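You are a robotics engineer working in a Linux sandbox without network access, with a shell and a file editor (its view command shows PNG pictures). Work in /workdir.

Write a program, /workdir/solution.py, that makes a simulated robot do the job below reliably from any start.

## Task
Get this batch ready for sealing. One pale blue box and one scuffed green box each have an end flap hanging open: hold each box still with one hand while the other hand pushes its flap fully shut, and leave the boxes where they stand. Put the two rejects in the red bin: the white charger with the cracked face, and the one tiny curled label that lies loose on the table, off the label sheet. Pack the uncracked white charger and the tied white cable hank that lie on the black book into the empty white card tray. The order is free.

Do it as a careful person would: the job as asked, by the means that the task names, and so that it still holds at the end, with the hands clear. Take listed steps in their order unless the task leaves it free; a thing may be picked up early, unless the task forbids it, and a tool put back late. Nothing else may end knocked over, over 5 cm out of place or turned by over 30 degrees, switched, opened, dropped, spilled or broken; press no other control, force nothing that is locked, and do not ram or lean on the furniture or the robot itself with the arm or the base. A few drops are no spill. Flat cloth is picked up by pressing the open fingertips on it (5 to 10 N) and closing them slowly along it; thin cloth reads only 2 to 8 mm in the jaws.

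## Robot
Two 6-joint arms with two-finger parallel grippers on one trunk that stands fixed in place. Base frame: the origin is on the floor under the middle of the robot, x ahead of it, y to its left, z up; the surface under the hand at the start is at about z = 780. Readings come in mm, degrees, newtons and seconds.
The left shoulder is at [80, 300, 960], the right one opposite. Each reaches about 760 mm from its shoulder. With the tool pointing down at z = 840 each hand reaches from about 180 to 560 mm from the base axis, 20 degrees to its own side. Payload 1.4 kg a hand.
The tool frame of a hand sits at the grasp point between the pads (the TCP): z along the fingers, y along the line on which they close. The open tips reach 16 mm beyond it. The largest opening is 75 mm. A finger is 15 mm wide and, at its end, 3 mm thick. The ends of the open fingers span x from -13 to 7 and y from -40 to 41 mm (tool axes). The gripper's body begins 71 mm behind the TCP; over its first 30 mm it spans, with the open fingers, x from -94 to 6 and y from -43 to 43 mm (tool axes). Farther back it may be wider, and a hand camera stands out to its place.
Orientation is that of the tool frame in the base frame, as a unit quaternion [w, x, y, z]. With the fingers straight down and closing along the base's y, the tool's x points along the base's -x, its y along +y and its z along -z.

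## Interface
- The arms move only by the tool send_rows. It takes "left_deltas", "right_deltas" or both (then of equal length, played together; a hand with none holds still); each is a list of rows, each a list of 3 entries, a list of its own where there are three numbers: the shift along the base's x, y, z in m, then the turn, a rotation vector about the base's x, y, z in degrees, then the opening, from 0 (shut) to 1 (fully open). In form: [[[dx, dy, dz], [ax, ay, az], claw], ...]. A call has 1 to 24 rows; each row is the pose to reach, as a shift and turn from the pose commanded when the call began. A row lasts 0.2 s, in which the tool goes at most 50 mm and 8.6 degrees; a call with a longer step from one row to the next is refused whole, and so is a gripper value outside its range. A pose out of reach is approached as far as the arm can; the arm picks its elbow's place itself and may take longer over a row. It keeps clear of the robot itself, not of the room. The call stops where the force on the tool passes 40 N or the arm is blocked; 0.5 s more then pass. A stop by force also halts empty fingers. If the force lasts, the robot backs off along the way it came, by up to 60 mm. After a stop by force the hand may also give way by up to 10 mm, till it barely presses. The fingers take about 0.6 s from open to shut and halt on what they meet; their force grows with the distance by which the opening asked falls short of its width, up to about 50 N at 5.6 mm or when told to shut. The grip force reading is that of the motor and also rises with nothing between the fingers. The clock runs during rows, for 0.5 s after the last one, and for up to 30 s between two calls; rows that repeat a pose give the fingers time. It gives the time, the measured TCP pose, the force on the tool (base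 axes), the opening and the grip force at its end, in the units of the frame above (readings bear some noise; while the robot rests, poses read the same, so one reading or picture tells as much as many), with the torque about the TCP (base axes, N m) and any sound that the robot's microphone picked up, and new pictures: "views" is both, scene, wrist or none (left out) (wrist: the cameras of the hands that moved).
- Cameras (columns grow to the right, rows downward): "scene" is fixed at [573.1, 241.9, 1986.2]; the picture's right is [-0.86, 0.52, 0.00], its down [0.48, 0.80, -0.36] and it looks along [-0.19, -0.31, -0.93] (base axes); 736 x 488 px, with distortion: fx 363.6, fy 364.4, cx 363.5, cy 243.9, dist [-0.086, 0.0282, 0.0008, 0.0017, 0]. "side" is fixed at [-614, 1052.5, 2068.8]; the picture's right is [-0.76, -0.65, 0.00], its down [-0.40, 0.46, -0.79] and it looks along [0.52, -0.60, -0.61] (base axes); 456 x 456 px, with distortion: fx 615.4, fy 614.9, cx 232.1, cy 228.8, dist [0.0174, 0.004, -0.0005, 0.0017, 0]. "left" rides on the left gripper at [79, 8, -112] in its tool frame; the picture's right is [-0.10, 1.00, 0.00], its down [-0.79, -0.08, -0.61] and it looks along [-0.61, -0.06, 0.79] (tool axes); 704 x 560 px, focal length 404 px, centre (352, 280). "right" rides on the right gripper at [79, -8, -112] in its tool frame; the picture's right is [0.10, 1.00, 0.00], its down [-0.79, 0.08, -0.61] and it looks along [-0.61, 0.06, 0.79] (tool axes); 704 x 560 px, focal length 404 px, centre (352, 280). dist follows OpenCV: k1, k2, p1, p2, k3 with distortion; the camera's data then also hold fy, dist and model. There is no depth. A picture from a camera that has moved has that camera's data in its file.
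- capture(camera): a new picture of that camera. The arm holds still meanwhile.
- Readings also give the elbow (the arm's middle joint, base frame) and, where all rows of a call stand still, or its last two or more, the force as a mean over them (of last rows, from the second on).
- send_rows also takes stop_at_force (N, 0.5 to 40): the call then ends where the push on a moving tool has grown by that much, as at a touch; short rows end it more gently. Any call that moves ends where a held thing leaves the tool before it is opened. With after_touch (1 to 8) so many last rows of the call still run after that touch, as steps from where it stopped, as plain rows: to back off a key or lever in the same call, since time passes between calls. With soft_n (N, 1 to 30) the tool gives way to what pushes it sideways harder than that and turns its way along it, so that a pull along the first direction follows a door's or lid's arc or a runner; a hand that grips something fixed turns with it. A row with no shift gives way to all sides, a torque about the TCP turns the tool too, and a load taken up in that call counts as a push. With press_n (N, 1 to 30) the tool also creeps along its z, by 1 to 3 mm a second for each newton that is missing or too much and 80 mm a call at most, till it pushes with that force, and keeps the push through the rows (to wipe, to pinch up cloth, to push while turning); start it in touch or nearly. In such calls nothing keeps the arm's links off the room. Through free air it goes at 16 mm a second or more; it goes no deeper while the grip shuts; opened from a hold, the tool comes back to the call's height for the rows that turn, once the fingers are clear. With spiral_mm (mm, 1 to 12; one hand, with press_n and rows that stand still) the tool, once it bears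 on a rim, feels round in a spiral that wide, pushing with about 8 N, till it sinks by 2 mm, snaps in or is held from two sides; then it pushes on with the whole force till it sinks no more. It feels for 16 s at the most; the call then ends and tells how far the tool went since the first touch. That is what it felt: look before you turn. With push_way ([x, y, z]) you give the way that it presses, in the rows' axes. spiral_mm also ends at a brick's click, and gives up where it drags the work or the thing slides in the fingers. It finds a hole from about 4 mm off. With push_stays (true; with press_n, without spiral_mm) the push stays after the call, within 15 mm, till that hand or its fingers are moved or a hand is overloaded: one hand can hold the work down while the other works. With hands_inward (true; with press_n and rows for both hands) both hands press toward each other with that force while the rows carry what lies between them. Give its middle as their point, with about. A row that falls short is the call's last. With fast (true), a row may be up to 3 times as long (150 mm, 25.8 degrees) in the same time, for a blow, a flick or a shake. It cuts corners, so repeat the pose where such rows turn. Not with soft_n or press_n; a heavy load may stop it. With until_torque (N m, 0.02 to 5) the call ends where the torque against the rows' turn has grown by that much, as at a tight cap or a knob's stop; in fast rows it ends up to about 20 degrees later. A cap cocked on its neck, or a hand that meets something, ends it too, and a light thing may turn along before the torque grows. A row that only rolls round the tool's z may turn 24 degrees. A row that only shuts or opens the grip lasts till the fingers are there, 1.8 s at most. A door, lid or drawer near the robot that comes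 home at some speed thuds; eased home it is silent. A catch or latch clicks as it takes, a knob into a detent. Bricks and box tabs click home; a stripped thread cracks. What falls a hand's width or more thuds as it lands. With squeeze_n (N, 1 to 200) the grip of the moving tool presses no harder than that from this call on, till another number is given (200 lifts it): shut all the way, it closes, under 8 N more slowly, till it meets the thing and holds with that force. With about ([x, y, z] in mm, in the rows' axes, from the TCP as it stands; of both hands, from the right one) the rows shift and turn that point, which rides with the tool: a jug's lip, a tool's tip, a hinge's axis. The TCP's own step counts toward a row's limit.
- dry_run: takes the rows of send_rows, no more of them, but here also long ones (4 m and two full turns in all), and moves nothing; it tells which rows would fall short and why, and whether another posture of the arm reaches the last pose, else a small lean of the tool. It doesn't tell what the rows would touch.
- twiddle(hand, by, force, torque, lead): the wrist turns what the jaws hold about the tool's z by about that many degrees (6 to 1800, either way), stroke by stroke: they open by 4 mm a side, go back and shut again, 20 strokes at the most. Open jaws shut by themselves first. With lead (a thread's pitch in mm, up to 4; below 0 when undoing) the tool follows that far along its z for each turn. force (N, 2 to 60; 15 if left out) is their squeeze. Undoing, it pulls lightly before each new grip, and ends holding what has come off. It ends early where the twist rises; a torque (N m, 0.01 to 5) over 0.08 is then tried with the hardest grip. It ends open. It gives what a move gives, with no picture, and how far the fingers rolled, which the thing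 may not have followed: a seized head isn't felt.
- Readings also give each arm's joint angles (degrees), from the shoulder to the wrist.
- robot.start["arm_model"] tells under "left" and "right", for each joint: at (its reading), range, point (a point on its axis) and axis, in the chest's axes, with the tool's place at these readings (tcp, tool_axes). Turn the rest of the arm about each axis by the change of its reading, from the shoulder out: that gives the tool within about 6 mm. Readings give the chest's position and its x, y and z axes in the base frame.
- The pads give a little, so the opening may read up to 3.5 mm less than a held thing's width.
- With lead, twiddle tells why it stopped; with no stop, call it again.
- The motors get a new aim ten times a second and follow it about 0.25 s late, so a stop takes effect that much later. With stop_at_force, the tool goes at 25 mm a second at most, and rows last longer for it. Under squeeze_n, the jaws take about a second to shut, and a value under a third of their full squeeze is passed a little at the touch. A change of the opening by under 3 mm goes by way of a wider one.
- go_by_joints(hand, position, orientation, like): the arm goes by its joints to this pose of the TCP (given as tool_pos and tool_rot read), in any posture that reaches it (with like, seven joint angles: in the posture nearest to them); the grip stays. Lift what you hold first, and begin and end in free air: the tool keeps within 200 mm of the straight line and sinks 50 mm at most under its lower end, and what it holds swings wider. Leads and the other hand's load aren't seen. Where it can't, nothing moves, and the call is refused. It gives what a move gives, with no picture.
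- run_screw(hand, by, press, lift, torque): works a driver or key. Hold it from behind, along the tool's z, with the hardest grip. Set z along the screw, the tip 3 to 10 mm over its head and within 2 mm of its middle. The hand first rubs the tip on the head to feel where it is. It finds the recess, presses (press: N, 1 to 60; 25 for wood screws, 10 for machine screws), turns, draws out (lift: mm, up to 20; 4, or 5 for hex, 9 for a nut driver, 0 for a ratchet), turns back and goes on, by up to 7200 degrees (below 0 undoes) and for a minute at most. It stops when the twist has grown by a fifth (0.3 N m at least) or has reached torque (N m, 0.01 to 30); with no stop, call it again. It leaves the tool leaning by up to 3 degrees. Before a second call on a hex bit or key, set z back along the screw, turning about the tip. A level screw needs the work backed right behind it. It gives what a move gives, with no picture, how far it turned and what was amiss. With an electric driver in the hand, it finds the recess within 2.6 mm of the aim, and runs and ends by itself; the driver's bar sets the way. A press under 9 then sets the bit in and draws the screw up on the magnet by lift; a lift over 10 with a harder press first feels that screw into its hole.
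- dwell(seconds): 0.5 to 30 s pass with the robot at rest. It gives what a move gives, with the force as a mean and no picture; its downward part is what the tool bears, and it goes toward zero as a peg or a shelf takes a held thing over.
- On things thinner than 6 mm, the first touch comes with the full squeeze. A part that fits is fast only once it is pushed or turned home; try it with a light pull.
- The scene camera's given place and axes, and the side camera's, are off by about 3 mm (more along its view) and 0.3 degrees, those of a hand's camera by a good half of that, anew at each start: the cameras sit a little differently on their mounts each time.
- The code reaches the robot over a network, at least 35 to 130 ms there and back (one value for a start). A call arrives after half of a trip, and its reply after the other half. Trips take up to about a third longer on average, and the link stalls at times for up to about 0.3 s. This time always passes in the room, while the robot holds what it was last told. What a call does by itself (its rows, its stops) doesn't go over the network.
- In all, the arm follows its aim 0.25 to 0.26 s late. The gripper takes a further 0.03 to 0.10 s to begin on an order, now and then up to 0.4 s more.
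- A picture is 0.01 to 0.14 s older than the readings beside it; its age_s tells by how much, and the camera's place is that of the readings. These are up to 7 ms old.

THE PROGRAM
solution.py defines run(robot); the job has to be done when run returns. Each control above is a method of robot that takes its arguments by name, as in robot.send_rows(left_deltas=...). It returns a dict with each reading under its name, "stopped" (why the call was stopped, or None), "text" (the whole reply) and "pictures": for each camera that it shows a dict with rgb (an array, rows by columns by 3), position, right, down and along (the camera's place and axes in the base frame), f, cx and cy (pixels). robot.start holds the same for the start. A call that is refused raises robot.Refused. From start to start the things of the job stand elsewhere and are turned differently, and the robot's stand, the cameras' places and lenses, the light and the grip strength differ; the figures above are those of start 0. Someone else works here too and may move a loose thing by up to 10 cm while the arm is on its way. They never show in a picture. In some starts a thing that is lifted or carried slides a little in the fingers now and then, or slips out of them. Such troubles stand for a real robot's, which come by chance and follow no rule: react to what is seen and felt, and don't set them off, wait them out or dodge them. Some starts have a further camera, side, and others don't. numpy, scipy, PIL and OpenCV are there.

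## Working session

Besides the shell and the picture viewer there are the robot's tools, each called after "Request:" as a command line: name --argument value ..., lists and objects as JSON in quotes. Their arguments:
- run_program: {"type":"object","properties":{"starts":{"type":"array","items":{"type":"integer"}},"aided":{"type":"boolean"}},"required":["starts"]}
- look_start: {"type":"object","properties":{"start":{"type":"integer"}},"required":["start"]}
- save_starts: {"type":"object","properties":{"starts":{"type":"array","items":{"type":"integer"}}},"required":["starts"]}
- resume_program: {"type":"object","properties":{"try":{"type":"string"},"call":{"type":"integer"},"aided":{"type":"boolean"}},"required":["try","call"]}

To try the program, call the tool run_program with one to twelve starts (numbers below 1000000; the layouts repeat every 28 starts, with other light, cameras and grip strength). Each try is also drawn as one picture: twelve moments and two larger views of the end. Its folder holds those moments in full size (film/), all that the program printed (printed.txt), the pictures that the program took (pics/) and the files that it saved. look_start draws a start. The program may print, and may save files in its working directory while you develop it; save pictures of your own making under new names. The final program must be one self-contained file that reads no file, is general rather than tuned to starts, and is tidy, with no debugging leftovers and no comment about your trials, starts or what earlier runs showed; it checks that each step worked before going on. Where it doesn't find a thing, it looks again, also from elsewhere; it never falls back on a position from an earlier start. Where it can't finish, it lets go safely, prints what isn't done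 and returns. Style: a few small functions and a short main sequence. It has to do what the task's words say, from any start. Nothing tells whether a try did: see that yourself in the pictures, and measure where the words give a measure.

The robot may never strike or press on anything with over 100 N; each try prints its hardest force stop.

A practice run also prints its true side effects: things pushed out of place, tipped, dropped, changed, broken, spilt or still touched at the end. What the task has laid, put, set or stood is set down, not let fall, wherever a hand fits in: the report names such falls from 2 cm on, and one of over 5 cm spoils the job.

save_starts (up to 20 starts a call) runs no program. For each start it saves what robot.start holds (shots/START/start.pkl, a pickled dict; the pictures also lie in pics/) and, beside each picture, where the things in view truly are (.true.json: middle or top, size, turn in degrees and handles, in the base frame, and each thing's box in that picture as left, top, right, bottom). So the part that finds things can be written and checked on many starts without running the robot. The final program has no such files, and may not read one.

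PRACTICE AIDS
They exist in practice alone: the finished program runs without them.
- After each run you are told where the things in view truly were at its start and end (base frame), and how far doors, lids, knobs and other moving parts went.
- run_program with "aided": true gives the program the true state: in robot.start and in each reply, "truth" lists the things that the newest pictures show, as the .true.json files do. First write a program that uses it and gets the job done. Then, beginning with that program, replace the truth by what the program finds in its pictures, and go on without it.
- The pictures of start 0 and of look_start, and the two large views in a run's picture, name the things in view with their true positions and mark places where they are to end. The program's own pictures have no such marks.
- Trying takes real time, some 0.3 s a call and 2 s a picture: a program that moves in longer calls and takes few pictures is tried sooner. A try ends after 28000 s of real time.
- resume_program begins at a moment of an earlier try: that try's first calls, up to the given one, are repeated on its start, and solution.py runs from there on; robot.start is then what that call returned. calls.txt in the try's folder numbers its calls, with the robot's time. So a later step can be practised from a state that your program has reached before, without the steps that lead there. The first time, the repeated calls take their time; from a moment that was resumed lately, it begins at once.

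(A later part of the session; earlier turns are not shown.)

Request:
run_program --starts '[109,110,111,137,138,139]'

```text
start 109: the program ran to its end; ended at 541 s after 273 calls; force stops 0; side effects: none; picture: runs/055_start109/film.png
truly, at the start (base frame, mm): unsealed speaker box middle [570.0, -160.0, 811.0], turned -90.0 degrees; flap of the unsealed speaker box middle [479.0, -160.0, 801.0], turned to 51.4 degrees (shut 0.0, open 70.0); scuffed charger box middle [420.0, 10.0, 799.0], turned 0.0 degrees; flap of the scuffed charger box middle [420.0, -78.0, 802.0], turned to 47.6 degrees (shut 0.0, open 70.0); cracked wall charger middle [546.0, -324.0, 793.0], turned 117.0 degrees; reject bin top [389.0, -479.0, 784.0], turned -92.0 degrees; curled stray label middle [480.0, -300.0, 780.0], turned -90.0 degrees; wall charger middle [543.0, 375.0, 806.0], turned -18.0 degrees; card tray inside top [743.0, 132.0, 782.0], turned 74.0 degrees; tied cable hank middle [584.0, 268.0, 801.0], turned -93.0 degrees; curled stray label end middle [474.0, -300.0, 784.0], turned to -64.0 degrees (shut 0.0, open 90.0); tally book middle [550.0, 320.0, 786.0], turned 0.0 degrees; reject bin middle [389.0, -479.0, 842.0], turned -92.0 degrees; rear flap of the scuffed charger box middle [420.0, 84.0, 796.0], turned to 0.0 degrees (shut 0.0, open 70.0); flap of the sealed charger box marked b middle [698.0, -269.0, 799.0], turned to 0.0 degrees (shut 0.0, open 70.0); seal end of the sealed speaker box marked f middle [711.0, -382.0, 903.0], turned to 90.0 degrees (shut 0.0, open 90.0)
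truly, at the end (base frame, mm): unsealed speaker box middle [574.0, -160.0, 811.0], turned -90.0 degrees; flap of the unsealed speaker box middle [508.0, -160.0, 812.0], turned to -0.0 degrees (shut 0.0, open 70.0); scuffed charger box middle [420.0, 10.0, 799.0], turned 0.0 degrees; flap of the scuffed charger box middle [420.0, -64.0, 796.0], turned to 0.0 degrees (shut 0.0, open 70.0); cracked wall charger middle [346.0, -476.0, 804.0], turned 89.0 degrees; reject bin top [389.0, -479.0, 784.0], turned -92.0 degrees; wall charger middle [703.0, 118.0, 797.0], turned -93.0 degrees; card tray inside top [717.0, 141.0, 782.0], turned 76.0 degrees; tied cable hank middle [724.0, 171.0, 791.0], turned -99.0 degrees; reject bin middle [389.0, -479.0, 842.0], turned -92.0 degrees
truly, parts that move: flap of the unsealed speaker box turns from 0 (shut) to 70 (open) degrees: 51.4 at the start, -0 to 51.4 on the way, -0 at the end; flap of the scuffed charger box turns from 0 (shut) to 70 (open) degrees: 47.6 at the start, -0 to 47.9 on the way, 0 at the end; curled stray label end turns from 0 (shut) to 90 (open) degrees: -64 at the start, -93.4 to -64 on the way, -93.4 at the end; rear flap of the scuffed charger box turns from 0 (shut) to 70 (open) degrees: 0 at the start, 0 to 0 on the way, 0 at the end; flap of the sealed charger box marked b turns from 0 (shut) to 70 (open) degrees: 0 at the start, 0 to 0 on the way, 0 at the end; seal end of the sealed speaker box marked f turns from 0 (shut) to 90 (open) degrees: 90 at the start, 90 to 90 on the way, 90 at the end; flap of the loosely sealed speaker box turns from 0 (shut) to 70 (open) degrees: -0 at the start, -0 to -0 on the way, -0 at the end; flap of the sealed speaker box marked e turns from 0 (shut) to 70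 (open) degrees: 0 at the start, 0 to 0 on the way, 0 at the end

start 110: the program ran to its end; ended at 565 s after 266 calls; force stops 0; side effects: none; picture: runs/055_start110/film.png
truly, at the start (base frame, mm): unsealed speaker box middle [570.0, -110.0, 811.0], turned -90.0 degrees; flap of the unsealed speaker box middle [479.0, -110.0, 801.0], turned to 51.4 degrees (shut 0.0, open 70.0); scuffed charger box middle [420.0, 60.0, 799.0], turned 0.0 degrees; flap of the scuffed charger box middle [420.0, -28.0, 802.0], turned to 47.6 degrees (shut 0.0, open 70.0); cracked wall charger middle [571.0, -221.0, 793.0], turned 73.0 degrees; reject bin top [534.0, -473.0, 784.0], turned -15.0 degrees; curled stray label middle [480.0, -250.0, 780.0], turned -90.0 degrees; wall charger middle [533.0, 441.0, 806.0], turned 29.0 degrees; card tray inside top [588.0, 92.0, 782.0], turned -116.0 degrees; tied cable hank middle [602.0, 314.0, 801.0], turned -29.0 degrees; curled stray label end middle [474.0, -250.0, 784.0], turned to -64.0 degrees (shut 0.0, open 90.0); rear flap of the scuffed charger box middle [420.0, 134.0, 796.0], turned to 0.0 degrees (shut 0.0, open 70.0); tally book middle [550.0, 370.0, 786.0], turned 0.0 degrees; reject bin middle [534.0, -473.0, 842.0], turned -15.0 degrees; card tray middle [420.0, 60.0, 796.0], turned 0.0 degrees; pocket speaker middle [576.0, -110.0, 805.0], turned -90.0 degrees
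truly, at the end (base frame, mm): unsealed speaker box middle [575.0, -110.0, 811.0], turned -89.0 degrees; flap of the unsealed speaker box middle [510.0, -111.0, 812.0], turned to -0.0 degrees (shut 0.0, open 70.0); scuffed charger box middle [420.0, 61.0, 799.0], turned 0.0 degrees; flap of the scuffed charger box middle [420.0, -13.0, 796.0], turned to 0.0 degrees (shut 0.0, open 70.0); cracked wall charger middle [556.0, -492.0, 797.0], turned 164.0 degrees; reject bin top [534.0, -473.0, 784.0], turned -15.0 degrees; wall charger middle [583.0, 74.0, 797.0], turned 64.0 degrees; card tray inside top [589.0, 94.0, 782.0], turned -117.0 degrees; tied cable hank middle [603.0, 118.0, 791.0], turned -119.0 degrees
truly, parts that move: flap of the unsealed speaker box turns from 0 (shut) to 70 (open) degrees: 51.4 at the start, -0 to 51.4 on the way, -0 at the end; flap of the scuffed charger box turns from 0 (shut) to 70 (open) degrees: 47.6 at the start, -0 to 48.1 on the way, 0 at the end; curled stray label end turns from 0 (shut) to 90 (open) degrees: -64 at the start, -90.1 to -64 on the way, -86.5 at the end; rear flap of the scuffed charger box turns from 0 (shut) to 70 (open) degrees: 0 at the start, 0 to 0 on the way, 0 at the end; flap of the sealed speaker box marked f turns from 0 (shut) to 70 (open) degrees: -0 at the start, -0 to -0 on the way, -0 at the end; flap of the sealed charger box marked c turns from 0 (shut) to 70 (open) degrees: 0 at the start, 0 to 0 on the way, 0 at the end; flap of the loosely sealed speaker box turns from 0 (shut) to 70 (open) degrees: -0 at the start, -0 to -0 on the way, -0 at the end; end of the label in the first column of the first  turns from 0 (shut) to 90 (open) degrees: -0 at the start, -0 to -0 on the way, -0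 at the end

start 111: the program ran to its end; ended at 599 s after 278 calls; force stops 0; side effects: none; picture: runs/055_start111/film.png
truly, at the start (base frame, mm): unsealed speaker box middle [570.0, -110.0, 811.0], turned -90.0 degrees; flap of the unsealed speaker box middle [479.0, -110.0, 801.0], turned to 51.4 degrees (shut 0.0, open 70.0); scuffed charger box middle [420.0, 60.0, 799.0], turned 0.0 degrees; flap of the scuffed charger box middle [420.0, -28.0, 802.0], turned to 47.6 degrees (shut 0.0, open 70.0); cracked wall charger middle [569.0, -225.0, 793.0], turned 140.0 degrees; reject bin top [489.0, -418.0, 784.0], turned 88.0 degrees; curled stray label middle [480.0, -250.0, 780.0], turned -90.0 degrees; wall charger middle [565.0, 430.0, 806.0], turned 79.0 degrees; card tray inside top [574.0, 115.0, 782.0], turned -14.0 degrees; tied cable hank middle [517.0, 324.0, 801.0], turned 176.0 degrees; rear flap of the scuffed charger box middle [420.0, 134.0, 796.0], turned to 0.0 degrees (shut 0.0, open 70.0); tally book middle [550.0, 370.0, 786.0], turned 0.0 degrees; curled stray label end middle [474.0, -250.0, 784.0], turned to -64.0 degrees (shut 0.0, open 90.0); reject bin middle [489.0, -418.0, 842.0], turned 88.0 degrees; card tray middle [420.0, 60.0, 796.0], turned 0.0 degrees; card tray middle [574.0, 115.0, 793.0], turned -14.0 degrees
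truly, at the end (base frame, mm): unsealed speaker box middle [571.0, -109.0, 811.0], turned -90.0 degrees; flap of the unsealed speaker box middle [505.0, -109.0, 812.0], turned to -0.0 degrees (shut 0.0, open 70.0); scuffed charger box middle [420.0, 60.0, 799.0], turned 0.0 degrees; flap of the scuffed charger box middle [420.0, -14.0, 796.0], turned to 0.0 degrees (shut 0.0, open 70.0); cracked wall charger middle [499.0, -419.0, 797.0], turned 88.0 degrees; reject bin top [489.0, -418.0, 784.0], turned 88.0 degrees; curled stray label middle [418.0, -422.0, 784.0], turned 3.0 degrees; wall charger middle [589.0, 134.0, 797.0], turned 83.0 degrees; card tray inside top [574.0, 115.0, 782.0], turned -14.0 degrees; tied cable hank middle [570.0, 83.0, 791.0], turned -104.0 degrees; reject bin middle [489.0, -418.0, 842.0], turned 88.0 degrees
truly, parts that move: flap of the unsealed speaker box turns from 0 (shut) to 70 (open) degrees: 51.4 at the start, -0 to 52 on the way, -0 at the end; flap of the scuffed charger box turns from 0 (shut) to 70 (open) degrees: 47.6 at the start, -0 to 47.8 on the way, 0 at the end; rear flap of the scuffed charger box turns from 0 (shut) to 70 (open) degrees: 0 at the start, 0 to 0 on the way, 0 at the end; curled stray label end turns from 0 (shut) to 90 (open) degrees: -64 at the start, -90.1 to -64 on the way, -89.8 at the end; seal end of the sealed speaker box marked f turns from 0 (shut) to 90 (open) degrees: 90 at the start, 90 to 90 on the way, 90 at the end; flap of the sealed speaker box marked f turns from 0 (shut) to 70 (open) degrees: -0 at the start, -0 to -0 on the way, -0 at the end; end of the label in the first column of the first  turns from 0 (shut) to 90 (open) degrees: -0 at the start, -0 to -0 on the way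, -0 at the end; end of the label in the second column of the first turns from 0 (shut) to 90 (open) degrees: -0 at the start, -0 to -0 on the way, -0 at the end

start 137: the program ran to its end; ended at 516 s after 270 calls; force stops 0; side effects: none; picture: runs/055_start137/film.png
truly, at the start (base frame, mm): unsealed speaker box middle [570.0, -160.0, 811.0], turned -90.0 degrees; flap of the unsealed speaker box middle [479.0, -160.0, 801.0], turned to 51.4 degrees (shut 0.0, open 70.0); scuffed charger box middle [420.0, 10.0, 799.0], turned 0.0 degrees; flap of the scuffed charger box middle [420.0, -78.0, 802.0], turned to 47.6 degrees (shut 0.0, open 70.0); cracked wall charger middle [546.0, -324.0, 793.0], turned 117.0 degrees; reject bin top [389.0, -479.0, 784.0], turned -92.0 degrees; curled stray label middle [480.0, -300.0, 780.0], turned -90.0 degrees; wall charger middle [543.0, 375.0, 806.0], turned -18.0 degrees; card tray inside top [743.0, 132.0, 782.0], turned 74.0 degrees; tied cable hank middle [584.0, 268.0, 801.0], turned -93.0 degrees; curled stray label end middle [474.0, -300.0, 784.0], turned to -64.0 degrees (shut 0.0, open 90.0); tally book middle [550.0, 320.0, 786.0], turned 0.0 degrees; reject bin middle [389.0, -479.0, 842.0], turned -92.0 degrees; rear flap of the scuffed charger box middle [420.0, 84.0, 796.0], turned to 0.0 degrees (shut 0.0, open 70.0); flap of the sealed charger box marked b middle [698.0, -269.0, 799.0], turned to 0.0 degrees (shut 0.0, open 70.0); seal end of the sealed speaker box marked f middle [711.0, -382.0, 903.0], turned to 90.0 degrees (shut 0.0, open 90.0)
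truly, at the end (base frame, mm): unsealed speaker box middle [576.0, -161.0, 811.0], turned -90.0 degrees; flap of the unsealed speaker box middle [510.0, -162.0, 812.0], turned to -0.0 degrees (shut 0.0, open 70.0); scuffed charger box middle [420.0, 11.0, 799.0], turned 0.0 degrees; flap of the scuffed charger box middle [420.0, -63.0, 796.0], turned to 0.0 degrees (shut 0.0, open 70.0); cracked wall charger middle [348.0, -476.0, 797.0], turned 89.0 degrees; reject bin top [389.0, -479.0, 784.0], turned -92.0 degrees; wall charger middle [721.0, 111.0, 797.0], turned -100.0 degrees; card tray inside top [740.0, 134.0, 782.0], turned 75.0 degrees; tied cable hank middle [744.0, 159.0, 791.0], turned -90.0 degrees; reject bin middle [389.0, -479.0, 842.0], turned -92.0 degrees
truly, parts that move: flap of the unsealed speaker box turns from 0 (shut) to 70 (open) degrees: 51.4 at the start, -0 to 51.4 on the way, -0 at the end; flap of the scuffed charger box turns from 0 (shut) to 70 (open) degrees: 47.6 at the start, -0 to 47.9 on the way, 0 at the end; curled stray label end turns from 0 (shut) to 90 (open) degrees: -64 at the start, -90.9 to -64 on the way, -87.2 at the end; rear flap of the scuffed charger box turns from 0 (shut) to 70 (open) degrees: 0 at the start, 0 to 0 on the way, 0 at the end; flap of the sealed charger box marked b turns from 0 (shut) to 70 (open) degrees: 0 at the start, 0 to 0 on the way, 0 at the end; seal end of the sealed speaker box marked f turns from 0 (shut) to 90 (open) degrees: 90 at the start, 90 to 90 on the way, 90 at the end; flap of the loosely sealed speaker box turns from 0 (shut) to 70 (open) degrees: -0 at the start, -0 to -0 on the way, -0 at the end; flap of the sealed speaker box marked e turns from 0 (shut) to 70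 (open) degrees: 0 at the start, 0 to 0 on the way, 0 at the end

start 138: the program ran to its end; ended at 779 s after 359 calls; force stops 0; side effects: none; picture: runs/055_start138/film.png
truly, at the start (base frame, mm): unsealed speaker box middle [570.0, -110.0, 811.0], turned -90.0 degrees; flap of the unsealed speaker box middle [479.0, -110.0, 801.0], turned to 51.4 degrees (shut 0.0, open 70.0); scuffed charger box middle [420.0, 60.0, 799.0], turned 0.0 degrees; flap of the scuffed charger box middle [420.0, -28.0, 802.0], turned to 47.6 degrees (shut 0.0, open 70.0); cracked wall charger middle [571.0, -221.0, 793.0], turned 73.0 degrees; reject bin top [534.0, -473.0, 784.0], turned -15.0 degrees; curled stray label middle [480.0, -250.0, 780.0], turned -90.0 degrees; wall charger middle [533.0, 441.0, 806.0], turned 29.0 degrees; card tray inside top [588.0, 92.0, 782.0], turned -116.0 degrees; tied cable hank middle [602.0, 314.0, 801.0], turned -29.0 degrees; curled stray label end middle [474.0, -250.0, 784.0], turned to -64.0 degrees (shut 0.0, open 90.0); rear flap of the scuffed charger box middle [420.0, 134.0, 796.0], turned to 0.0 degrees (shut 0.0, open 70.0); tally book middle [550.0, 370.0, 786.0], turned 0.0 degrees; reject bin middle [534.0, -473.0, 842.0], turned -15.0 degrees; card tray middle [420.0, 60.0, 796.0], turned 0.0 degrees; pocket speaker middle [576.0, -110.0, 805.0], turned -90.0 degrees
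truly, at the end (base frame, mm): unsealed speaker box middle [574.0, -110.0, 811.0], turned -89.0 degrees; flap of the unsealed speaker box middle [509.0, -111.0, 812.0], turned to -0.0 degrees (shut 0.0, open 70.0); scuffed charger box middle [420.0, 61.0, 799.0], turned 0.0 degrees; flap of the scuffed charger box middle [420.0, -13.0, 796.0], turned to 0.0 degrees (shut 0.0, open 70.0); cracked wall charger middle [547.0, -512.0, 797.0], turned 163.0 degrees; reject bin top [534.0, -473.0, 784.0], turned -15.0 degrees; wall charger middle [579.0, 72.0, 797.0], turned 57.0 degrees; card tray inside top [588.0, 93.0, 782.0], turned -117.0 degrees; tied cable hank middle [607.0, 115.0, 791.0], turned -118.0 degrees
truly, parts that move: flap of the unsealed speaker box turns from 0 (shut) to 70 (open) degrees: 51.4 at the start, -0 to 51.6 on the way, -0 at the end; flap of the scuffed charger box turns from 0 (shut) to 70 (open) degrees: 47.6 at the start, -0 to 47.9 on the way, 0 at the end; curled stray label end turns from 0 (shut) to 90 (open) degrees: -64 at the start, -91 to -1.9 on the way, -1.9 at the end; rear flap of the scuffed charger box turns from 0 (shut) to 70 (open) degrees: 0 at the start, 0 to 0 on the way, 0 at the end; seal end of the sealed speaker box marked f turns from 0 (shut) to 90 (open) degrees: 90 at the start, 90 to 90 on the way, 90 at the end; flap of the loosely sealed speaker box turns from 0 (shut) to 70 (open) degrees: -0 at the start, -0 to -0 on the way, -0 at the end; flap of the sealed charger box marked b turns from 0 (shut) to 70 (open) degrees: 0 at the start, 0 to 0 on the way, 0 at the end; end of the label in the first column of the first  turns from 0 (shut) to 90 (open) degrees: -0 at the start, -0 to -0 on the way,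 -0 at the end
Not done: bin the label, since the label stayed behind.

start 139: the program ran to its end; ended at 574 s after 271 calls; force stops 0; side effects: none; picture: runs/055_start139/film.png
truly, at the start (base frame, mm): unsealed speaker box middle [570.0, -110.0, 811.0], turned -90.0 degrees; flap of the unsealed speaker box middle [479.0, -110.0, 801.0], turned to 51.4 degrees (shut 0.0, open 70.0); scuffed charger box middle [420.0, 60.0, 799.0], turned 0.0 degrees; flap of the scuffed charger box middle [420.0, -28.0, 802.0], turned to 47.6 degrees (shut 0.0, open 70.0); cracked wall charger middle [569.0, -225.0, 793.0], turned 140.0 degrees; reject bin top [489.0, -418.0, 784.0], turned 88.0 degrees; curled stray label middle [480.0, -250.0, 780.0], turned -90.0 degrees; wall charger middle [565.0, 430.0, 806.0], turned 79.0 degrees; card tray inside top [574.0, 115.0, 782.0], turned -14.0 degrees; tied cable hank middle [517.0, 324.0, 801.0], turned 176.0 degrees; rear flap of the scuffed charger box middle [420.0, 134.0, 796.0], turned to 0.0 degrees (shut 0.0, open 70.0); tally book middle [550.0, 370.0, 786.0], turned 0.0 degrees; curled stray label end middle [474.0, -250.0, 784.0], turned to -64.0 degrees (shut 0.0, open 90.0); reject bin middle [489.0, -418.0, 842.0], turned 88.0 degrees; card tray middle [420.0, 60.0, 796.0], turned 0.0 degrees; card tray middle [574.0, 115.0, 793.0], turned -14.0 degrees
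truly, at the end (base frame, mm): unsealed speaker box middle [572.0, -110.0, 811.0], turned -90.0 degrees; flap of the unsealed speaker box middle [507.0, -110.0, 812.0], turned to -0.0 degrees (shut 0.0, open 70.0); scuffed charger box middle [421.0, 61.0, 799.0], turned 0.0 degrees; flap of the scuffed charger box middle [421.0, -13.0, 796.0], turned to 0.0 degrees (shut 0.0, open 70.0); cracked wall charger middle [517.0, -426.0, 797.0], turned 98.0 degrees; reject bin top [489.0, -418.0, 784.0], turned 88.0 degrees; curled stray label middle [435.0, -416.0, 784.0], turned -1.0 degrees; wall charger middle [588.0, 135.0, 797.0], turned 83.0 degrees; card tray inside top [575.0, 115.0, 782.0], turned -13.0 degrees; tied cable hank middle [571.0, 87.0, 791.0], turned 76.0 degrees; reject bin middle [489.0, -418.0, 842.0], turned 88.0 degrees
truly, parts that move: flap of the unsealed speaker box turns from 0 (shut) to 70 (open) degrees: 51.4 at the start, -0 to 51.6 on the way, -0 at the end; flap of the scuffed charger box turns from 0 (shut) to 70 (open) degrees: 47.6 at the start, -0 to 47.9 on the way, 0 at the end; rear flap of the scuffed charger box turns from 0 (shut) to 70 (open) degrees: 0 at the start, 0 to 0 on the way, 0 at the end; curled stray label end turns from 0 (shut) to 90 (open) degrees: -64 at the start, -92.6 to -64 on the way, -92.6 at the end; seal end of the sealed speaker box marked f turns from 0 (shut) to 90 (open) degrees: 90 at the start, 90 to 90 on the way, 90 at the end; flap of the sealed speaker box marked f turns from 0 (shut) to 70 (open) degrees: -0 at the start, -0 to -0 on the way, -0 at the end; flap of the sealed charger box marked c turns from 0 (shut) to 70 (open) degrees: 0 at the start, 0 to 0 on the way, 0 at the end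; end of the label in the first column of the first  turns from 0 (shut) to 90 (open) degrees: -0 at the start, -0 to -0 on the way, -0 at the end
```

```bash
cd /workdir/dev; python3 sm.py 055; python3 lg.py 055; awk '/> pick_up right label/{f=1} f{print} /> pick_up right cracked/{if(f)exit}' ../runs/055_start138/log.txt | cut -c1-200 | grep -v "plan_route" | head -60
```

```text
== 055_start109 END calls 273 clock 541.3 cpu 150
  @167 > search left tray @168
  @176 !! set_down left tray the tray is no longer where it was
   lower 1 -1 -3 -0 -2 -4 -0 3
== 055_start110 END calls 266 clock 565.1 cpu 148
   lower -2 1 -2 -1 0 -0 -4 0
== 055_start111 END calls 278 clock 599.1 cpu 158
  @203 ['stops so far: 1', 'stopped in row 2 (left hand): the arm was blocked (hand on something outside); the commanded pose is now the measured one']
  @203 !! hold_down left blue box the left hand was stopped: stopped in row 2 (left hand): the arm was blocked (hand on something outside
   lower 1 -0 2 1 -2 2 0 2
== 055_start137 END calls 270 clock 516.4 cpu 131
   lower -1 -0 1 1 -2 2 0 1
== 055_start138 END calls 359 clock 779.0 cpu 272
  @46 !! pick_up right label bin the label stayed behind
   lower -4 -0 -0 0 0 0 0 1 2 2 -2 0 1 -1
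== 055_start139 END calls 271 clock 574.3 cpu 153
  @149 !! pick_up left hank tray the hank is no longer where it was
  @153 > search left hank @154
   lower -1 -1 -4 -0 1 1 1 2
055 109  head 90 tilt -0 lean 0 ex-0.2 ez+0.9 | shut dx-0.6 dz+0.2  left 0.24 T
055 110  head 80 tilt -0 lean 0 ex+0.5 ez-0.3 | shut dx-0.6 dz+0.2  left 0.25 T
055 111  head -91 tilt 15 lean 0 ex+0.0 ez+1.4 | shut dx-2.0 dz-4.2  left 0.25 FT
055 137  head 89 tilt -0 lean 0 ex-0.5 ez-1.5 | shut dx-0.4 dz+0.3  left 0.22 T
055 138  head 79 tilt -0 lean 0 ex-0.7 ez-3.8 | shut dx+0.8 dz-0.0  left 0.71 ;;  head 80 tilt -0 lean 0 ex-0.3 ez-0.1 | shut dx-0.4 dz-2.8  left 0.61 
055 139  head -92 tilt 15 lean 0 ex-0.9 ez-1.2 | shut dx+0.1 dz-2.0  left 0.26 T
> pick_up right label bin @34
  plan_grasp right label [ 476.9 -252.3  800.2] head 79 tilt -0 lean 0 w 32 cost 9 slack 17 0.3s
    35 113.2 r 15 [ 476.9 -252.3  895.2] err [ 2.5 -3.9  1.7] 1.2 F [ 0.4 -0.3  1.5] w 31.9  
  look 36 right True 1.00/19 jump [ 0.6 -0.3  0.5] 0.2
  best 36 label [ 475.6 -253.3  -91.6] 0.84 d [-0.   0.4 -0.4] 3.9s
    37 119.7 r 2 [ 476.9 -251.9  823.3] err [-0.1 -0.3 -0.2] 0.5 F [-5.  -1.   1.1] w 31.9  
  look 38 right True 1.00/8 jump [ 0.4 -0.1  0.6] 0.1
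  best 38 label [ 475.8 -253.5  -91.6] 0.77 d [ 0.2 -0.2  0. ] 4.7s
    39 125.8 r 1 [ 477.1 -252.1  811.3] err [0.9 1.2 0.9] 0.3 F [-0.9  0.1  1.5] w 31.9 G 
    40 126.8 r 1 [ 477.1 -252.1  805.8] err [0.2 0.4 0.7] 0.1 F [ 0.1 -0.4  2.2] w 31.9 G 
    41 127.8 r 1 [ 477.1 -252.1  800.2] err [-0.7  0.7 -3.8] 0.4 F [4.  0.7 1.8] w 31.9 G 
  =lower -3.7695230145696996
    42 133.3 r 1 [ 476.3 -251.4  796.4] err [ 0.8  0.2 -0. ] 0.3 F [4.5 0.6 1.5] w 17.5 G 
    43 134.9 r 1 [ 477.1 -252.1  811.3] err [ 1.1  0.4 -3.4] 0.3 F [-0.8  1.  -0.9] w 0.0  
    44 135.9 r 1 [ 477.1 -252.1  823.3] err [-7.4 -1.7 -7. ] 1.8 F [ 3.3  0.3 -2.3] w 0.0  
    45 136.7 r 1 [ 477.1 -252.1  823.3] err [-1.6  0.1 -0.7] 0.2 F [ 3.   0.2 -2.6] w 0.0  
    46 139.3 r 1 [ 477.1 -252.1  895.2] err [ 1.9  1.9 -1.3] 0.1 F [-6.2 -2.1 -2.3] w 0.0  
  look 47 right True 1.00/15 jump [0.1 0.4 0.3] 0.1
  best 47 label [ 475.4 -253.7  -89.6] 0.71 d  4.3s
!! pick_up right label bin the label stayed behind
> pick_up right label bin @47
  plan_grasp right label [ 476.7 -252.3  800.2] head 80 tilt -0 lean 0 w 32 cost 7 slack 18 0.3s
    48 145.3 r 3 [ 476.7 -252.3  895.2] err [ 2.7 -0.4  4.4] 0.9 F [4.3 2.6 1. ] w 31.9  
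  look 49 right True 0.95/22 jump [-0.6  0.2 -0.1] 0.1
  best 49 label [ 475.6 -254.3  -89.6] 0.70 d [ 0.2 -0.6  0. ] 4.0s
    50 151.9 r 2 [ 476.8 -252.8  823.3] err [ 2.3  0.2 10.9] 1.3 F [3.6 1.  1. ] w 31.9  
    51 152.7 r 1 [ 476.8 -252.8  823.3] err [-2.   0.1 -2.1] 0.4 F [-1.2  0.2  0.9] w 31.9  
  look 52 right True 1.00/9 jump [0.1 0.  0.4] 0.1
  best 52 label [ 475.4 -253.9  -89.2] 0.65 d [-0.2  0.4  0.4] 5.1s
    53 159.2 r 1 [ 476.7 -252.4  811.3] err [1.3 0.6 0.4] 0.1 F [5.2 0.  0.6] w 31.9 G 
    54 160.1 r 1 [ 476.7 -252.4  805.8] err [ 0.9 -0.7  0.8] 0.3 F [2.2 0.7 1.8] w 31.9 G 
    55 161.1 r 1 [ 476.7 -252.4  800.2] err [-0.3  0.1 -0.1] 0.1 F [-1.8  0.4  1.7] w 31.9 G 
  =lower -0.06448901185001432
    56 163.7 r 1 [ 476.4 -252.3  800.1] err [-0.4  0.4 -2.8] 0.1 F [-2.6 -0.8  0.6] w 0.0 G 
    57 164.7 r 1 [ 476.7 -252.4  811.3] err [ -6.   -1.1 -10. ] 1.7 F [ 2.3  0.9 -2.7] w 0.0  
    58 165.5 r 1 [ 476.7 -252.4  811.3] err [-0.1 -0.3 -0.1] 0.4 F [-5.  -1.2 -1.6] w 0.0  
    59 166.5 r 1 [ 476.7 -252.4  823.3] err [ 0.6 -0.4 -0.9] 0.4 F [-0.7  0.2 -2.1] w 0.0  
    60 169.1 r 1 [ 476.7 -252.4  895.2] err [1.4 0.6 0.4] 0.2 F [ 2.8  0.8 -2.1] w 0.0  
  look 61 right True 1.00/16 jump [ 0.2 -0.4 -0.2] 0.1
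  best 61 label [ 475.4 -253.9  -86.8] 0.61 d  3.5s
!! pick_up right label bin the label stayed behind
> pick_up right label bin @61
  plan_grasp right label [ 476.6 -252.3  800.2] head 83 tilt -0 lean 0 w 32 cost 7 slack 18 0.3s
    62 174.5 r 3 [ 476.6 -252.3  895.2] err [ 3.  -0.9  3.9] 0.9 F [5.3 2.2 0. ] w 31.9  
  look 63 right True 0.95/22 jump [-0.   0.4 -0. ] 0.1
  best 63 label [ 475.2 -254.4  -87.2] 0.62 d [-0.2 -0.5 -0.4] 3.9s
    64 180.9 r 2 [ 476.4 -252.9  823.3] err [ 1.3  1.5 10.7] 1.3 F [-1.4 -1.3  1. ] w 31.9  
    65 181.7 r 1 [ 476.4 -252.9  823.3] err [-2.8 -0.1 -3.2] 0.5 F [-7.6 -1.5  0.4] w 31.9  
    66 182.5 r 1 [ 476.4 -252.9  823.3] err [ 0.5 -0.2 -0.8] 0.3 F [-4.9 -0.3 -0.5] w 31.9  
  look 67 right True 1.00/11 jump [-0.2  0.2  0.5] 0.1
  best 67 label [ 475.2 -254.3  -87.6] 0.58 d [ 0.   0.  -0.4] 5.0s
    68 188.9 r 1 [ 476.4 -252.8  811.3] err [3.5 1.6 3.5] 0.6 F [4.4 1.7 1.4] w 31.9 G 
    69 189.9 r 1 [ 476.4 -252.8  811.3] err [ 0.1  0.3 -1.2] 0.1 F [0.  0.  1.6] w 31.9 G 
    70 190.7 r 1 [ 476.4 -252.8  805.8] err [-0.5  0.1  0.8] 0.2 F [-0.5 -0.7  2.1] w 31.9 G 
    71 191.7 r 1 [ 476.4 -252.8  800.2] err [-0.2 -0.3 -0.1] 0.4 F [2.1 0.1 1.9] w 31.9 G 
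  =lower -0.13831040298737207
    72 194.3 r 1 [ 476.2 -253.2  800.1] err [-1.3 -1.2 -2.8] 0.3 F [0.3 0.1 1.7] w 0.0 G 
    73 195.2 r 1 [ 476.4 -252.8  811.3] err [-3.9 -1.7 -7.7] 1.4 F [-3.2 -0.7 -1.7] w 0.0  
    74 196.0 r 1 [ 476.4 -252.8  811.3] err [-0.1 -1.4 -1.9] 0.4 F [ 0.8  0.2 -3.6] w 0.0  
    75 197.0 r 1 [ 476.4 -252.8  823.3] err [-0.3 -0.2 -0.9] 0.1 F [-2.1 -0.2 -2.5] w 0.0  
```

```bash
cd /workdir; awk '/> set_down left tray/{f=1} f{print} /> shut_flap/{if(f)exit}' runs/055_start109/log.txt | cut -c1-150 | grep -v "plan_route" | head -110
```

```text
> set_down left tray @121
  plan_set_down left tray [735.1 121.8 804.6] head -10 tilt 55 lean -10 w 53 cost 22 slack 1 4.1s
   122 246.3 l 17 [649.7 147.4 899.6] err [-0.5  3.9 15.7] 1.9 F [-0.8  1.4  0.7] w 45.1  
   123 247.1 l 1 [649.7 147.4 899.6] err [-0.4 -2.6 -0.4] 0.4 F [0.1 0.9 1.1] w 45.1  
  best 124 tray [ 753.4  129.4 -106.2] 0.58 d [ 1.9 -0.5 -0.5] 0.0s
  best 124 tray [ 748.3  130.9 -105.9] 0.52 d [-3.3  1.  -0.2] 0.8s
  =in_place True
  look 124 left True 1.00/29 jump [-1.2  0.2  0.8] 0.1
   125 250.3 l 2 [693.8 134.3 852.1] err [ 0.8  1.  -0.6] 0.3 F [-13.7   4.    0.2] w 45.1  
  best 126 tray [ 756.7  129.6 -107.4] 0.39 d [ 2.9  0.1 -1.8] 0.0s
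  best 126 tray [ 759.6  108.2 -123.3] 0.30 d [  5.8 -21.3 -17.7] 0.8s
  =in_place True
  look 126 left True 0.94/31 jump [-0.2  0.  -0.2] 0.2
   127 254.3 l 1 [738.3 121.  840.1] err [ -3.5   2.  -11. ] 1.5 F [-10.7   2.8   0.2] w 45.1 G 
   128 255.1 l 1 [738.3 121.  829.1] err [ 8.1 -1.6 23.2] 3.0 F [1.4 0.3 1.9] w 45.1 G 
   129 256.1 l 1 [746.4 119.4 844.3] err [-3.9  0.9 -9.9] 1.6 F [-11.4   3.9   2.4] w 45.1 G 
   130 256.8 l 1 [738.3 121.  834.4] err [-0.2  0.6 -9.4] 0.3 F [ 0.3  0.5 -0.9] w 45.1 G 
   131 257.8 l 1 [738.3 121.  819.6] err [-1.  -1.2  4.1] 0.1 F [-2.7  0.3 -0.6] w 45.1 G 
   132 258.5 l 1 [738.3 121.  819.6] err [ 0.4 -1.1  3.2] 0.2 F [-12.5   4.    2.5] w 45.1 G 
   133 259.3 l 1 [738.7 119.9 819.6] err [0.5 0.1 3.4] 0.3 F [-4.   1.9  1.6] w 45.1 G 
   134 260.0 l 1 [739.2 120.  819.6] err [-0.5  0.1 -1.7] 0.3 F [-3.  -0.4  0.8] w 45.1 G 
   135 261.2 l 1 [738.3 121.  804.6] err [ 1.8 -0.8  5.6] 1.0 F [-0.4  0.5  1.5] w 45.1 G 
   136 262.1 l 1 [738.3 121.  804.6] err [ 1.4  0.1 -3.6] 0.2 F [-7.8  2.3  1.7] w 45.1 G 
  =lower -3.599272601454004
   137 263.1 l 1 [739.7 121.2 801. ] err [ 1.9 -1.2  3.6] 0.9 F [-2.   0.9  0.7] w 53.3 G 
   138 264.1 l 1 [738.3 121.  819.6] err [ -1.6  -0.6 -13.5] 0.7 F [13.6 -1.8 -3.4] w 53.3  
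   139 264.9 l 1 [738.3 121.  819.6] err [-1.2  0.6 -4.6] 0.9 F [ 1.7  0.1 -1.2] w 53.3  
   140 266.2 l 1 [738.3 121.  840.1] err [-0.3  1.1  7.6] 0.3 F [-11.7   3.4   0.6] w 53.3  
   141 267.0 l 1 [738.3 121.  840.1] err [ 2.  -0.8  9.5] 0.9 F [ 3.9 -0.6  0.4] w 53.3  
   142 267.8 l 1 [738.3 121.  840.1] err [-0.2  0.5 -4. ] 0.1 F [ 5.3 -1.5 -0.7] w 53.3  
   143 269.7 l 1 [694.8 134.  852.1] err [ 5.  -1.7 -0.7] 1.7 F [ 0.1 -0.6 -1.6] w 53.3  
   144 272.1 l 1 [652.9 146.6 899.6] err [-4.9 -0.3 -8.3] 2.0 F [ 5.8 -1.9 -0.8] w 53.3  
   145 272.8 l 1 [652.9 146.6 899.6] err [-2.3  1.  -2.6] 1.1 F [ 6.4 -1.6 -0.9] w 53.3  
  look 146 left True 0.42/31 jump [-0.3 -1.2 -0.2] 0.5
  =lies_there True
> pick_up left hank tray @146
  plan_grasp left hank [587.6 267.3 811.6] head -2 tilt 45 lean 0 w 38 cost 3 slack 60 0.3s
   147 275.4 l 8 [550.1 268.9 906.6] err [ 3.2 -2.1  5.5] 1.3 F [ 5.6 -0.7 -0.5] w 38.1  
   148 276.2 l 1 [550.1 268.9 906.6] err [-1.3  0.8  1.2] 0.2 F [ 6.7 -0.6  0.6] w 38.1  
  look 149 left True 0.63/62 jump [-2.8 -1.1  0.5] 0.2
  best 149 hank [ 590.7  267.3 -272.6] 0.48 d [-1.8  0.2 -0.1] 4.2s
   150 282.9 l 2 [585.8 267.5 840.6] err [-6.3  2.1  3.2] 0.9 F [-6.3 -0.4  1.5] w 38.1  
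   151 283.7 l 1 [585.8 267.5 840.6] err [0.4 0.2 0.5] 0.4 F [-7.9 -0.1  1.3] w 38.1  
  look 152 left True 0.62/47 jump [-0.8 -0.5  0.4] 0.1
  best 152 hank [ 590.1  267.5 -271.5] 0.27 d [-0.7  0.2  1.1] 1.4s
   153 286.4 l 1 [585.1 267.6 828.6] err [ 3.8 -1.5  3.8] 0.9 F [1.2 0.8 2.2] w 38.1 G 
   154 287.3 l 1 [585.1 267.6 828.6] err [3.  0.6 2.2] 0.6 F [-1.5  0.3  2.1] w 38.1 G 
   155 288.1 l 1 [585.1 267.6 828.6] err [2.  0.2 1.1] 0.4 F [-0.3  0.   1.8] w 38.1 G 
   156 289.2 l 1 [585.1 267.6 820.1] err [-3.1  0.5 -2.1] 0.6 F [-0.1  1.3  1.9] w 38.1 G 
   157 290.0 l 1 [585.1 267.6 817.9] err [-2.1  0.3 -2.1] 0.5 F [-1.6  0.8  1.9] w 38.1 G 
   158 290.8 l 1 [585.1 267.6 815.8] err [-0.5 -0.3 -1.5] 0.1 F [ 3.   0.2 -0.6] w 38.1 G 
   159 291.5 l 1 [585.1 267.6 811.6] err [-0.2 -0.3 -0.1] 0.1 F [-3.8  1.1  1.4] w 38.1 G 
  =lower -0.08068637497262898
   160 292.5 l 1 [584.9 267.3 811.5] err [0.1 0.1 0.1] 0.2 F [-3.3 -0.2  0.8] w 17.4 G 
   161 293.6 l 1 [585.1 267.6 828.6] err [ -3.3   0.1 -15.6] 1.2 F [-1.4 -0.1 -2.7] w 17.4  
   162 294.4 l 1 [585.1 267.6 828.6] err [-0.1  1.1  2.1] 0.2 F [-4.6 -0.5 -1.8] w 17.4  
   163 297.2 l 1 [547.7 268.6 906.6] err [ 5.8 -0.2  7.2] 0.8 F [ 6.1 -0.7 -1.4] w 17.4  
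   164 297.9 l 1 [547.7 268.6 906.6] err [-3.   0.3 -3.3] 0.7 F [ 6.4 -0.5 -0.8] w 17.4  
  look 165 left True 0.69/62 jump [-1.2  1.1  0.6] 0.2
  best 165 hank [ 563.5  295.6 -273. ] 0.07 d  1.6s
> set_down left tray @165
  plan_set_down left tray [746.5 162.3 808.3] head -3 tilt 55 lean -20 w 25 cost 50 slack 2 4.0s
   166 305.7 l 7 [659.5 188.8 903.3] err [ 2.4  3.5 12.3] 1.3 F [-3.8  0.9  1. ] w 17.4  
   167 306.4 l 1 [659.5 188.8 903.3] err [0.5 0.3 0.5] 0.1 F [1.8 0.8 1. ] w 17.4  
  best 168 tray [ 757.6  130.1 -102.9] 0.24 d [ 4.  -0.4  2.6] 0.0s
  best 168 tray [ 727.2  137.  -103.4] 0.46 d [-26.5   6.5   2.1] 0.9s
  =in_place False
  look 168 left True 1.00/18 jump [ 0.1 -0.1  0.1] 0.1
> search left tray @168
   169 309.6 l 7 [636.1 159.7 891.1] err [-3.1 -4.  -3.2] 0.9 F [-7.   2.4 -1.3] w 17.4  
  look 170 left True 1.00/28 jump [ 0.2 -0.3 -0.1] 0.1
  best 170 tray [ 726.5  138.1 -103.8] 0.60 d [ 0.5 -0.   0.2] 0.8s
  plan_set_down left tray [719.7 169.5 804.5] head -20 tilt 50 lean 10 w 25 cost 21 slack 11 6.7s
   171 318.9 l 5 [637.7 186.1 899.5] err [ 0.5 -2.8 -8.4] 0.8 F [ 4.4 -1.9  0.3] w 17.4  
   172 319.6 l 1 [637.7 186.1 899.5] err [-0.6 -0.3 -6.2] 0.7 F [ 2.4 -1.8 -2.1] w 17.4  
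   173 320.4 l 1 [637.7 186.1 899.5] err [-0.2  0.1  1.9] 0.3 F [ 5.3 -1.3 -0.6] w 17.4  
  best 174 tray [ 727.8  140.9 -103.9] 0.47 d [ 1.3  2.9 -0.2] 0.0s
  best 174 tray [ 726.7  141.6 -103.4] 0.46 d [0.2 3.5 0.3] 0.8s
  =in_place True
  look 174 left True 0.97/30 jump [-0.  -0.3 -0.3] 0.1
   175 323.6 l 2 [678.5 181.  852. ] err [-2.5  2.6  9. ] 0.5 F [-11.    1.3  -0.7] w 17.4  
   176 324.4 l 1 [678.5 181.  852. ] err [2.4 0.5 0.8] 0.4 F [-8.2  1.5 -0.7] w 17.4  
  best 177 tray [ 731.   140.2 -103.7] 0.22 d [ 3.7 -1.  -0.2] 0.0s
  best 177 tray [728.7  71.1 -80.2] 0.39 d [  1.4 -70.2  23.4] 0.7s
  =in_place False
  look 177 left True 0.89/36 jump [-0.1  0.  -0. ] 0.1
!! set_down left tray the tray is no longer where it was
   178 327.6 l 1 [638.3 189.  899.5] err [ 3.3 -1.  -7. ] 0.2 F [ 5.1 -1.  -0.7] w 17.4  
   179 328.4 l 1 [638.3 189.  899.5] err [ 0.4 -0.4 -0.4] 0.2 F [ 6.6 -1.  -1.6] w 17.4  
> set_down left tray @179
  plan_set_down left tray [720.3 172.9 805.9] head -8 tilt 55 lean 0 w 25 cost 20 slack 24 7.1s
   180 337.1 l 5 [632.7 185.  900.9] err [-2.1  1.3 -0.3] 1.0 F [5.  0.6 0.1] w 17.4  
  best 181 tray [ 723.4  138.8 -103.8] 0.46 d [-4.3 -2.2 -0. ] 0.0s
  best 181 tray [ 723.4  138.3 -103.7] 0.48 d [-4.4 -2.7  0.1] 0.6s
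  =in_place True
  look 181 left True 1.00/29 jump [0.1 0.4 0.2] 0.1
   182 340.0 l 2 [674.6 176.5 853.4] err [-3.1 -0.   6.7] 0.3 F [-10.    1.9   0.2] w 17.4  
   183 340.8 l 1 [674.6 176.5 853.4] err [-0.1  0.4 -0.2] 0.3 F [-8.3  0.7  1.1] w 17.4  
  best 184 tray [ 727.8  133.5 -104.6] 0.30 d [ 1.  -5.1 -1. ] 0.0s
  best 184 tray [ 714.3   84.8 -107. ] 0.35 d [-12.5 -53.9  -3.4] 0.8s
  =in_place True
  look 184 left True 1.00/30 jump [-0.1 -0.3  0. ] 0.1
   185 344.6 l 1 [720.2 172.9 841.4] err [ 3.1 -2.8  3.7] 0.9 F [-10.4   1.2   0.8] w 17.4 G 
   186 345.6 l 1 [720.2 172.9 841.4] err [ 1.7 -0.5  2.2] 0.5 F [ 0.4 -0.3  0.6] w 17.4 G 
   187 346.3 l 1 [720.2 172.9 841.4] err [-0.6  0.6 -2. ] 0.2 F [ 4.2 -1.   0.3] w 17.4 G 
   188 347.9 l 1 [720.2 172.9 820.9] err [-2.6  1.2 -0.3] 1.1 F [-7.7  1.9  1.1] w 17.4 G 
   189 348.6 l 1 [720.2 172.9 820.7] err [ 1.6 -0.2  2.5] 0.7 F [-3.4  0.9  2. ] w 17.4 G 
   190 349.4 l 1 [720.2 172.9 820.9] err [1.  0.1 0.7] 0.6 F [-1.3 -0.8  0.9] w 17.4 G 
   191 350.7 l 1 [720.2 172.9 805.9] err [ 0.3 -0.4  2.9] 0.2 F [-8.   2.4  2.3] w 17.4 G 
   192 351.5 l 1 [720.2 172.9 805.9] err [ 0.7 -0.   2.8] 0.2 F [-7.7  0.9  2.4] w 17.4 G 
```

```bash
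cd /workdir; awk '/> shut_flap blue/{f=1} f{print} /> shut_flap green/{if(f)exit}' runs/055_start111/log.txt | cut -c1-170 | grep -v "plan_route\|^  best\|in_place" | head -60; grep -E "^20[0-4]" runs/055_start111/calls.txt | cut -c1-300
```

```text
> shut_flap blue box @186
   188 356.2 l 33 [106.1 550.2 978.7] err [-0.4  0.5  6.9] 0.9 F [2.6 3.4 1.5] w 24.5  
   189 357.0 l 1 [106.1 550.2 978.7] err [-0.9 -1.7  3.4] 0.3 F [ 0.2 -0.8  1.4] w 24.5  
   190 361.2 r 18 [ 105.2 -547.5  970.5] err [ 1.  -2.7  1.4] 1.2 F [ 0.5 -2.8  2.4] w 53.2  
  plan_push left blue box [ 488.9 -110.7  828.8] head 0 tilt 50 lean -0 w 0 cost 9 slack 40 0.4s
  plan_hold right blue box [ 548.9 -156.6  800.1] head 89 tilt 42 lean 6 w 24 cost 32 slack 8 2.2s
  plan_hold right blue box [ 534.  -121.3  806.7] head 0 tilt 16 lean -3 w 24 cost 7 slack 27 0.2s
!! plan_push left blue box the left hand has no way there
  plan_push right blue box [ 488.9 -110.7  828.8] head 0 tilt 50 lean -0 w 0 cost 9 slack 25 0.6s
  plan_hold left blue box [557.3 -52.1 759.2] head -44 tilt 33 lean -3 w 24 cost 18 slack 9 0.4s
  plan_hold left blue box [514.3 -68.7 763.8] head -31 tilt 33 lean 2 w 24 cost 11 slack 32 0.2s
  plan_push right blue box [ 489.1 -130.3  828. ] head -10 tilt 45 lean 30 w 0 cost 17 slack 10 3.3s
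  plan_hold left blue box [516.1 -65.8 763.5] head -44 tilt 33 lean -2 w 24 cost 11 slack 33 0.4s
  plan_push right blue box [ 488.9 -110.7  828.8] head 0 tilt 50 lean -0 w 0 cost 9 slack 25 1.3s
   192 381.7 r 27 [ 371.7 -111.   872.6] err [-0.8  2.2  4.6] 0.9 F [ 0.3 -1.2  1.9] w 0.0  
  look 193 right True 0.88/94 jump [ 0.5 -0.8  0.2] 0.1
> hold_down left blue box @193
  plan_hold left blue box [556.7 -51.3 759.4] head -44 tilt 33 lean -3 w 24 cost 17 slack 10 0.3s
   195 393.2 l 43 [569.3 -51.  928.1] err [3.  1.5 9.8] 0.6 F [0.5 0.4 1.2] w 24.5  
   196 394.0 l 1 [569.3 -51.  928.1] err [-1.7  1.5 -6.1] 0.5 F [0.4 0.7 1.5] w 24.5  
   197 394.8 l 1 [569.3 -51.  928.1] err [-0.5  0.3 -1.7] 0.3 F [-5.3  3.8 -1.5] w 24.5  
  look 198 left True 0.81/52 jump [ 0.3  1.1 -1.3] 0.3
   199 399.0 l 2 [604.7 -87.4 863.1] err [ 1.6 -1.2  4.6] 0.9 F [-10.2   6.5   0.8] w 24.5  
   200 400.0 l 1 [604.7 -87.4 863.1] err [-0.9  0.8 -1.5] 0.2 F [-12.1   8.8  -0.4] w 24.5  
  look 201 left True 0.97/29 jump [0.1 0.1 0. ] 0.1
   203 408.5 l 3 [556.2 -52.8 759.4] err [ 53.8 -41.2  98.9] 18.9 F [ 1.5 -1.3  0.4] w 24.5  ['stops so far: 1', 'stopped in row 2 (left hand): the arm was blocked (hand 
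!! hold_down left blue box the left hand was stopped: stopped in row 2 (left hand): the arm was blocked (hand on something outside); the commanded pose is now the measure
!! shut_flap blue box the left hand was stopped: stopped in row 2 (left hand): the arm was blocked (hand on something outside); the commanded pose is now the measured one
   204 411.5 l 1 [569.4 -52.3 928.1] err [ -3.2   0.4 -15.2] 1.9 F [ 2.3 -2.4 -0.2] w 24.5  ['stops so far: 1']
   205 412.3 l 1 [569.4 -52.3 928.1] err [-1.7  1.4 -1.6] 0.7 F [ 2.2 -2.2 -0.6] w 24.5  ['stops so far: 1']
> shut_flap blue box @205
   207 422.3 l 43 [105.6 550.6 978.1] err [1.3 3.2 8.4] 1.3 F [1.7 3.9 2.2] w 24.5  ['stops so far: 1']
   208 423.1 l 1 [105.6 550.6 978.1] err [ 0.2 -0.9  2.4] 0.1 F [0.4 1.5 1.8] w 24.5  ['stops so far: 1']
   210 429.8 r 27 [ 105.2 -548.5  971.7] err [ 0.6  2.6 -0.2] 0.5 F [ 0.   2.5 -1.7] w 0.0  ['stops so far: 1']
  plan_push left blue box [ 488.  -111.2  828.8] head 0 tilt 50 lean 0 w 0 cost 9 slack 40 0.3s
  plan_hold right blue box [ 548.  -157.1  800.2] head 89 tilt 42 lean 6 w 24 cost 33 slack 8 1.9s
  plan_hold right blue box [ 513.7 -129.   815.5] head -75 tilt 3 lean -6 w 24 cost 7 slack 10 0.1s
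  plan_push left blue box [489.1 -91.3 828.8] head -90 tilt 25 lean 40 w 0 cost 18 slack 52 2.0s
  plan_hold right blue box [ 522.9 -146.1  814.2] head -90 tilt 4 lean -6 w 24 cost 8 slack 10 1.0s
  plan_push right blue box [ 488.  -111.2  828.8] head 0 tilt 50 lean 0 w 0 cost 9 slack 25 0.5s
  plan_hold left blue box [556.4 -52.6 759.3] head -44 tilt 33 lean -3 w 24 cost 18 slack 9 0.3s
  plan_hold left blue box [513.5 -69.1 763.8] head -31 tilt 33 lean 2 w 24 cost 11 slack 32 0.1s
  plan_push right blue box [ 488.1 -132.1  827.2] head 0 tilt 50 lean 30 w 0 cost 19 slack 6 3.2s
  plan_hold left blue box [515.2 -66.3 763.6] head -44 tilt 33 lean -2 w 24 cost 11 slack 33 0.3s
  plan_push left blue box [ 487.2 -107.3  827.2] head 10 tilt 50 lean -30 w 0 cost 11 slack 45 1.1s
   212 450.6 l 43 [366.8 -94.8 871. ] err [-0.3 -2.   5.1] 0.7 F [ 2.1 -3.3  1.6] w 0.0  ['stops so far: 1']
  look 213 left True 0.89/101 jump [ 1.2  0.6 -0.6] 0.5
> hold_down right blue box @213
  plan_hold right blue box [ 522.7 -146.   814.3] head -90 tilt 4 lean -6 w 24 cost 9 slack 10 0.9s
   215 460.1 r 28 [ 530.5 -135.6  931.7] err [-1.2 -1.6  1.4] 0.8 F [-4.4 -1.3 -0.9] w 24.1  ['stops so far: 1']
  look 216 right True 0.90/41 jump [-0.3 -0.2 -0.9] 0.3
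   217 463.8 r 2 [ 539.8 -131.4  865. ] err [-0.1 -0.3  1.8] 0.3 F [-11.4  -2.8  -2.1] w 24.1  ['stops so far: 1']
  look 218 right True 1.00/35 jump [-0.1  0.1  0.2] 0.3
   219 468.8 r 3 [ 522.5 -143.6  814.3] err [18.2 11.4 39.5] 6.4 F [-4.8 -0.1 10.3] w 23.8  ['stops so far: 1']
   220 471.6 l 2 [ 423.1 -105.4  801. ] err [-3.4  1.4 -2.1] 0.6 F [-1.6  1.3  1.8] H [ 540.7 -132.2  853.7] [-3.6 -1.7  9.9] w 0.0  ['stops so far: 1']
   221 472.4 l 1 [ 423.1 -105.4  801. ] err [ 1.2 -2.2  1.9] 0.6 F [-3.6  3.3  1.2] H [ 540.7 -132.1  853.7] [-3.6 -1.  10.1] w 0.0  ['stops so far: 1']
  look 222 left True 0.90/21 jump [-0.3 -1.1  0.1] 0.3
> push_home left blue box @222
   223 474.1 l 2 [ 434.8 -105.6  806.6] err [-2.5 -0.4 -3.4] 0.3 F [-3.5  6.6  1.6] H [ 540.4 -132.3  853.7] [-4.7 -1.   9.8] w 0.0  ['stops so far: 1']
   224 475.8 l 2 [ 446.  -105.5  816.2] err [ 0.6  1.2 -4.3] 0.4 F [-1.8  1.8 -1.1] H [ 540.5 -132.3  853.7] [-4.4 -1.  10.8] w 0.0  ['stops so far: 1']
200 400.0 s send_rows
201 400.1 s capture
202 407.0 s send_rows
203 408.5 s send_rows
204 411.5 s send_rows
```

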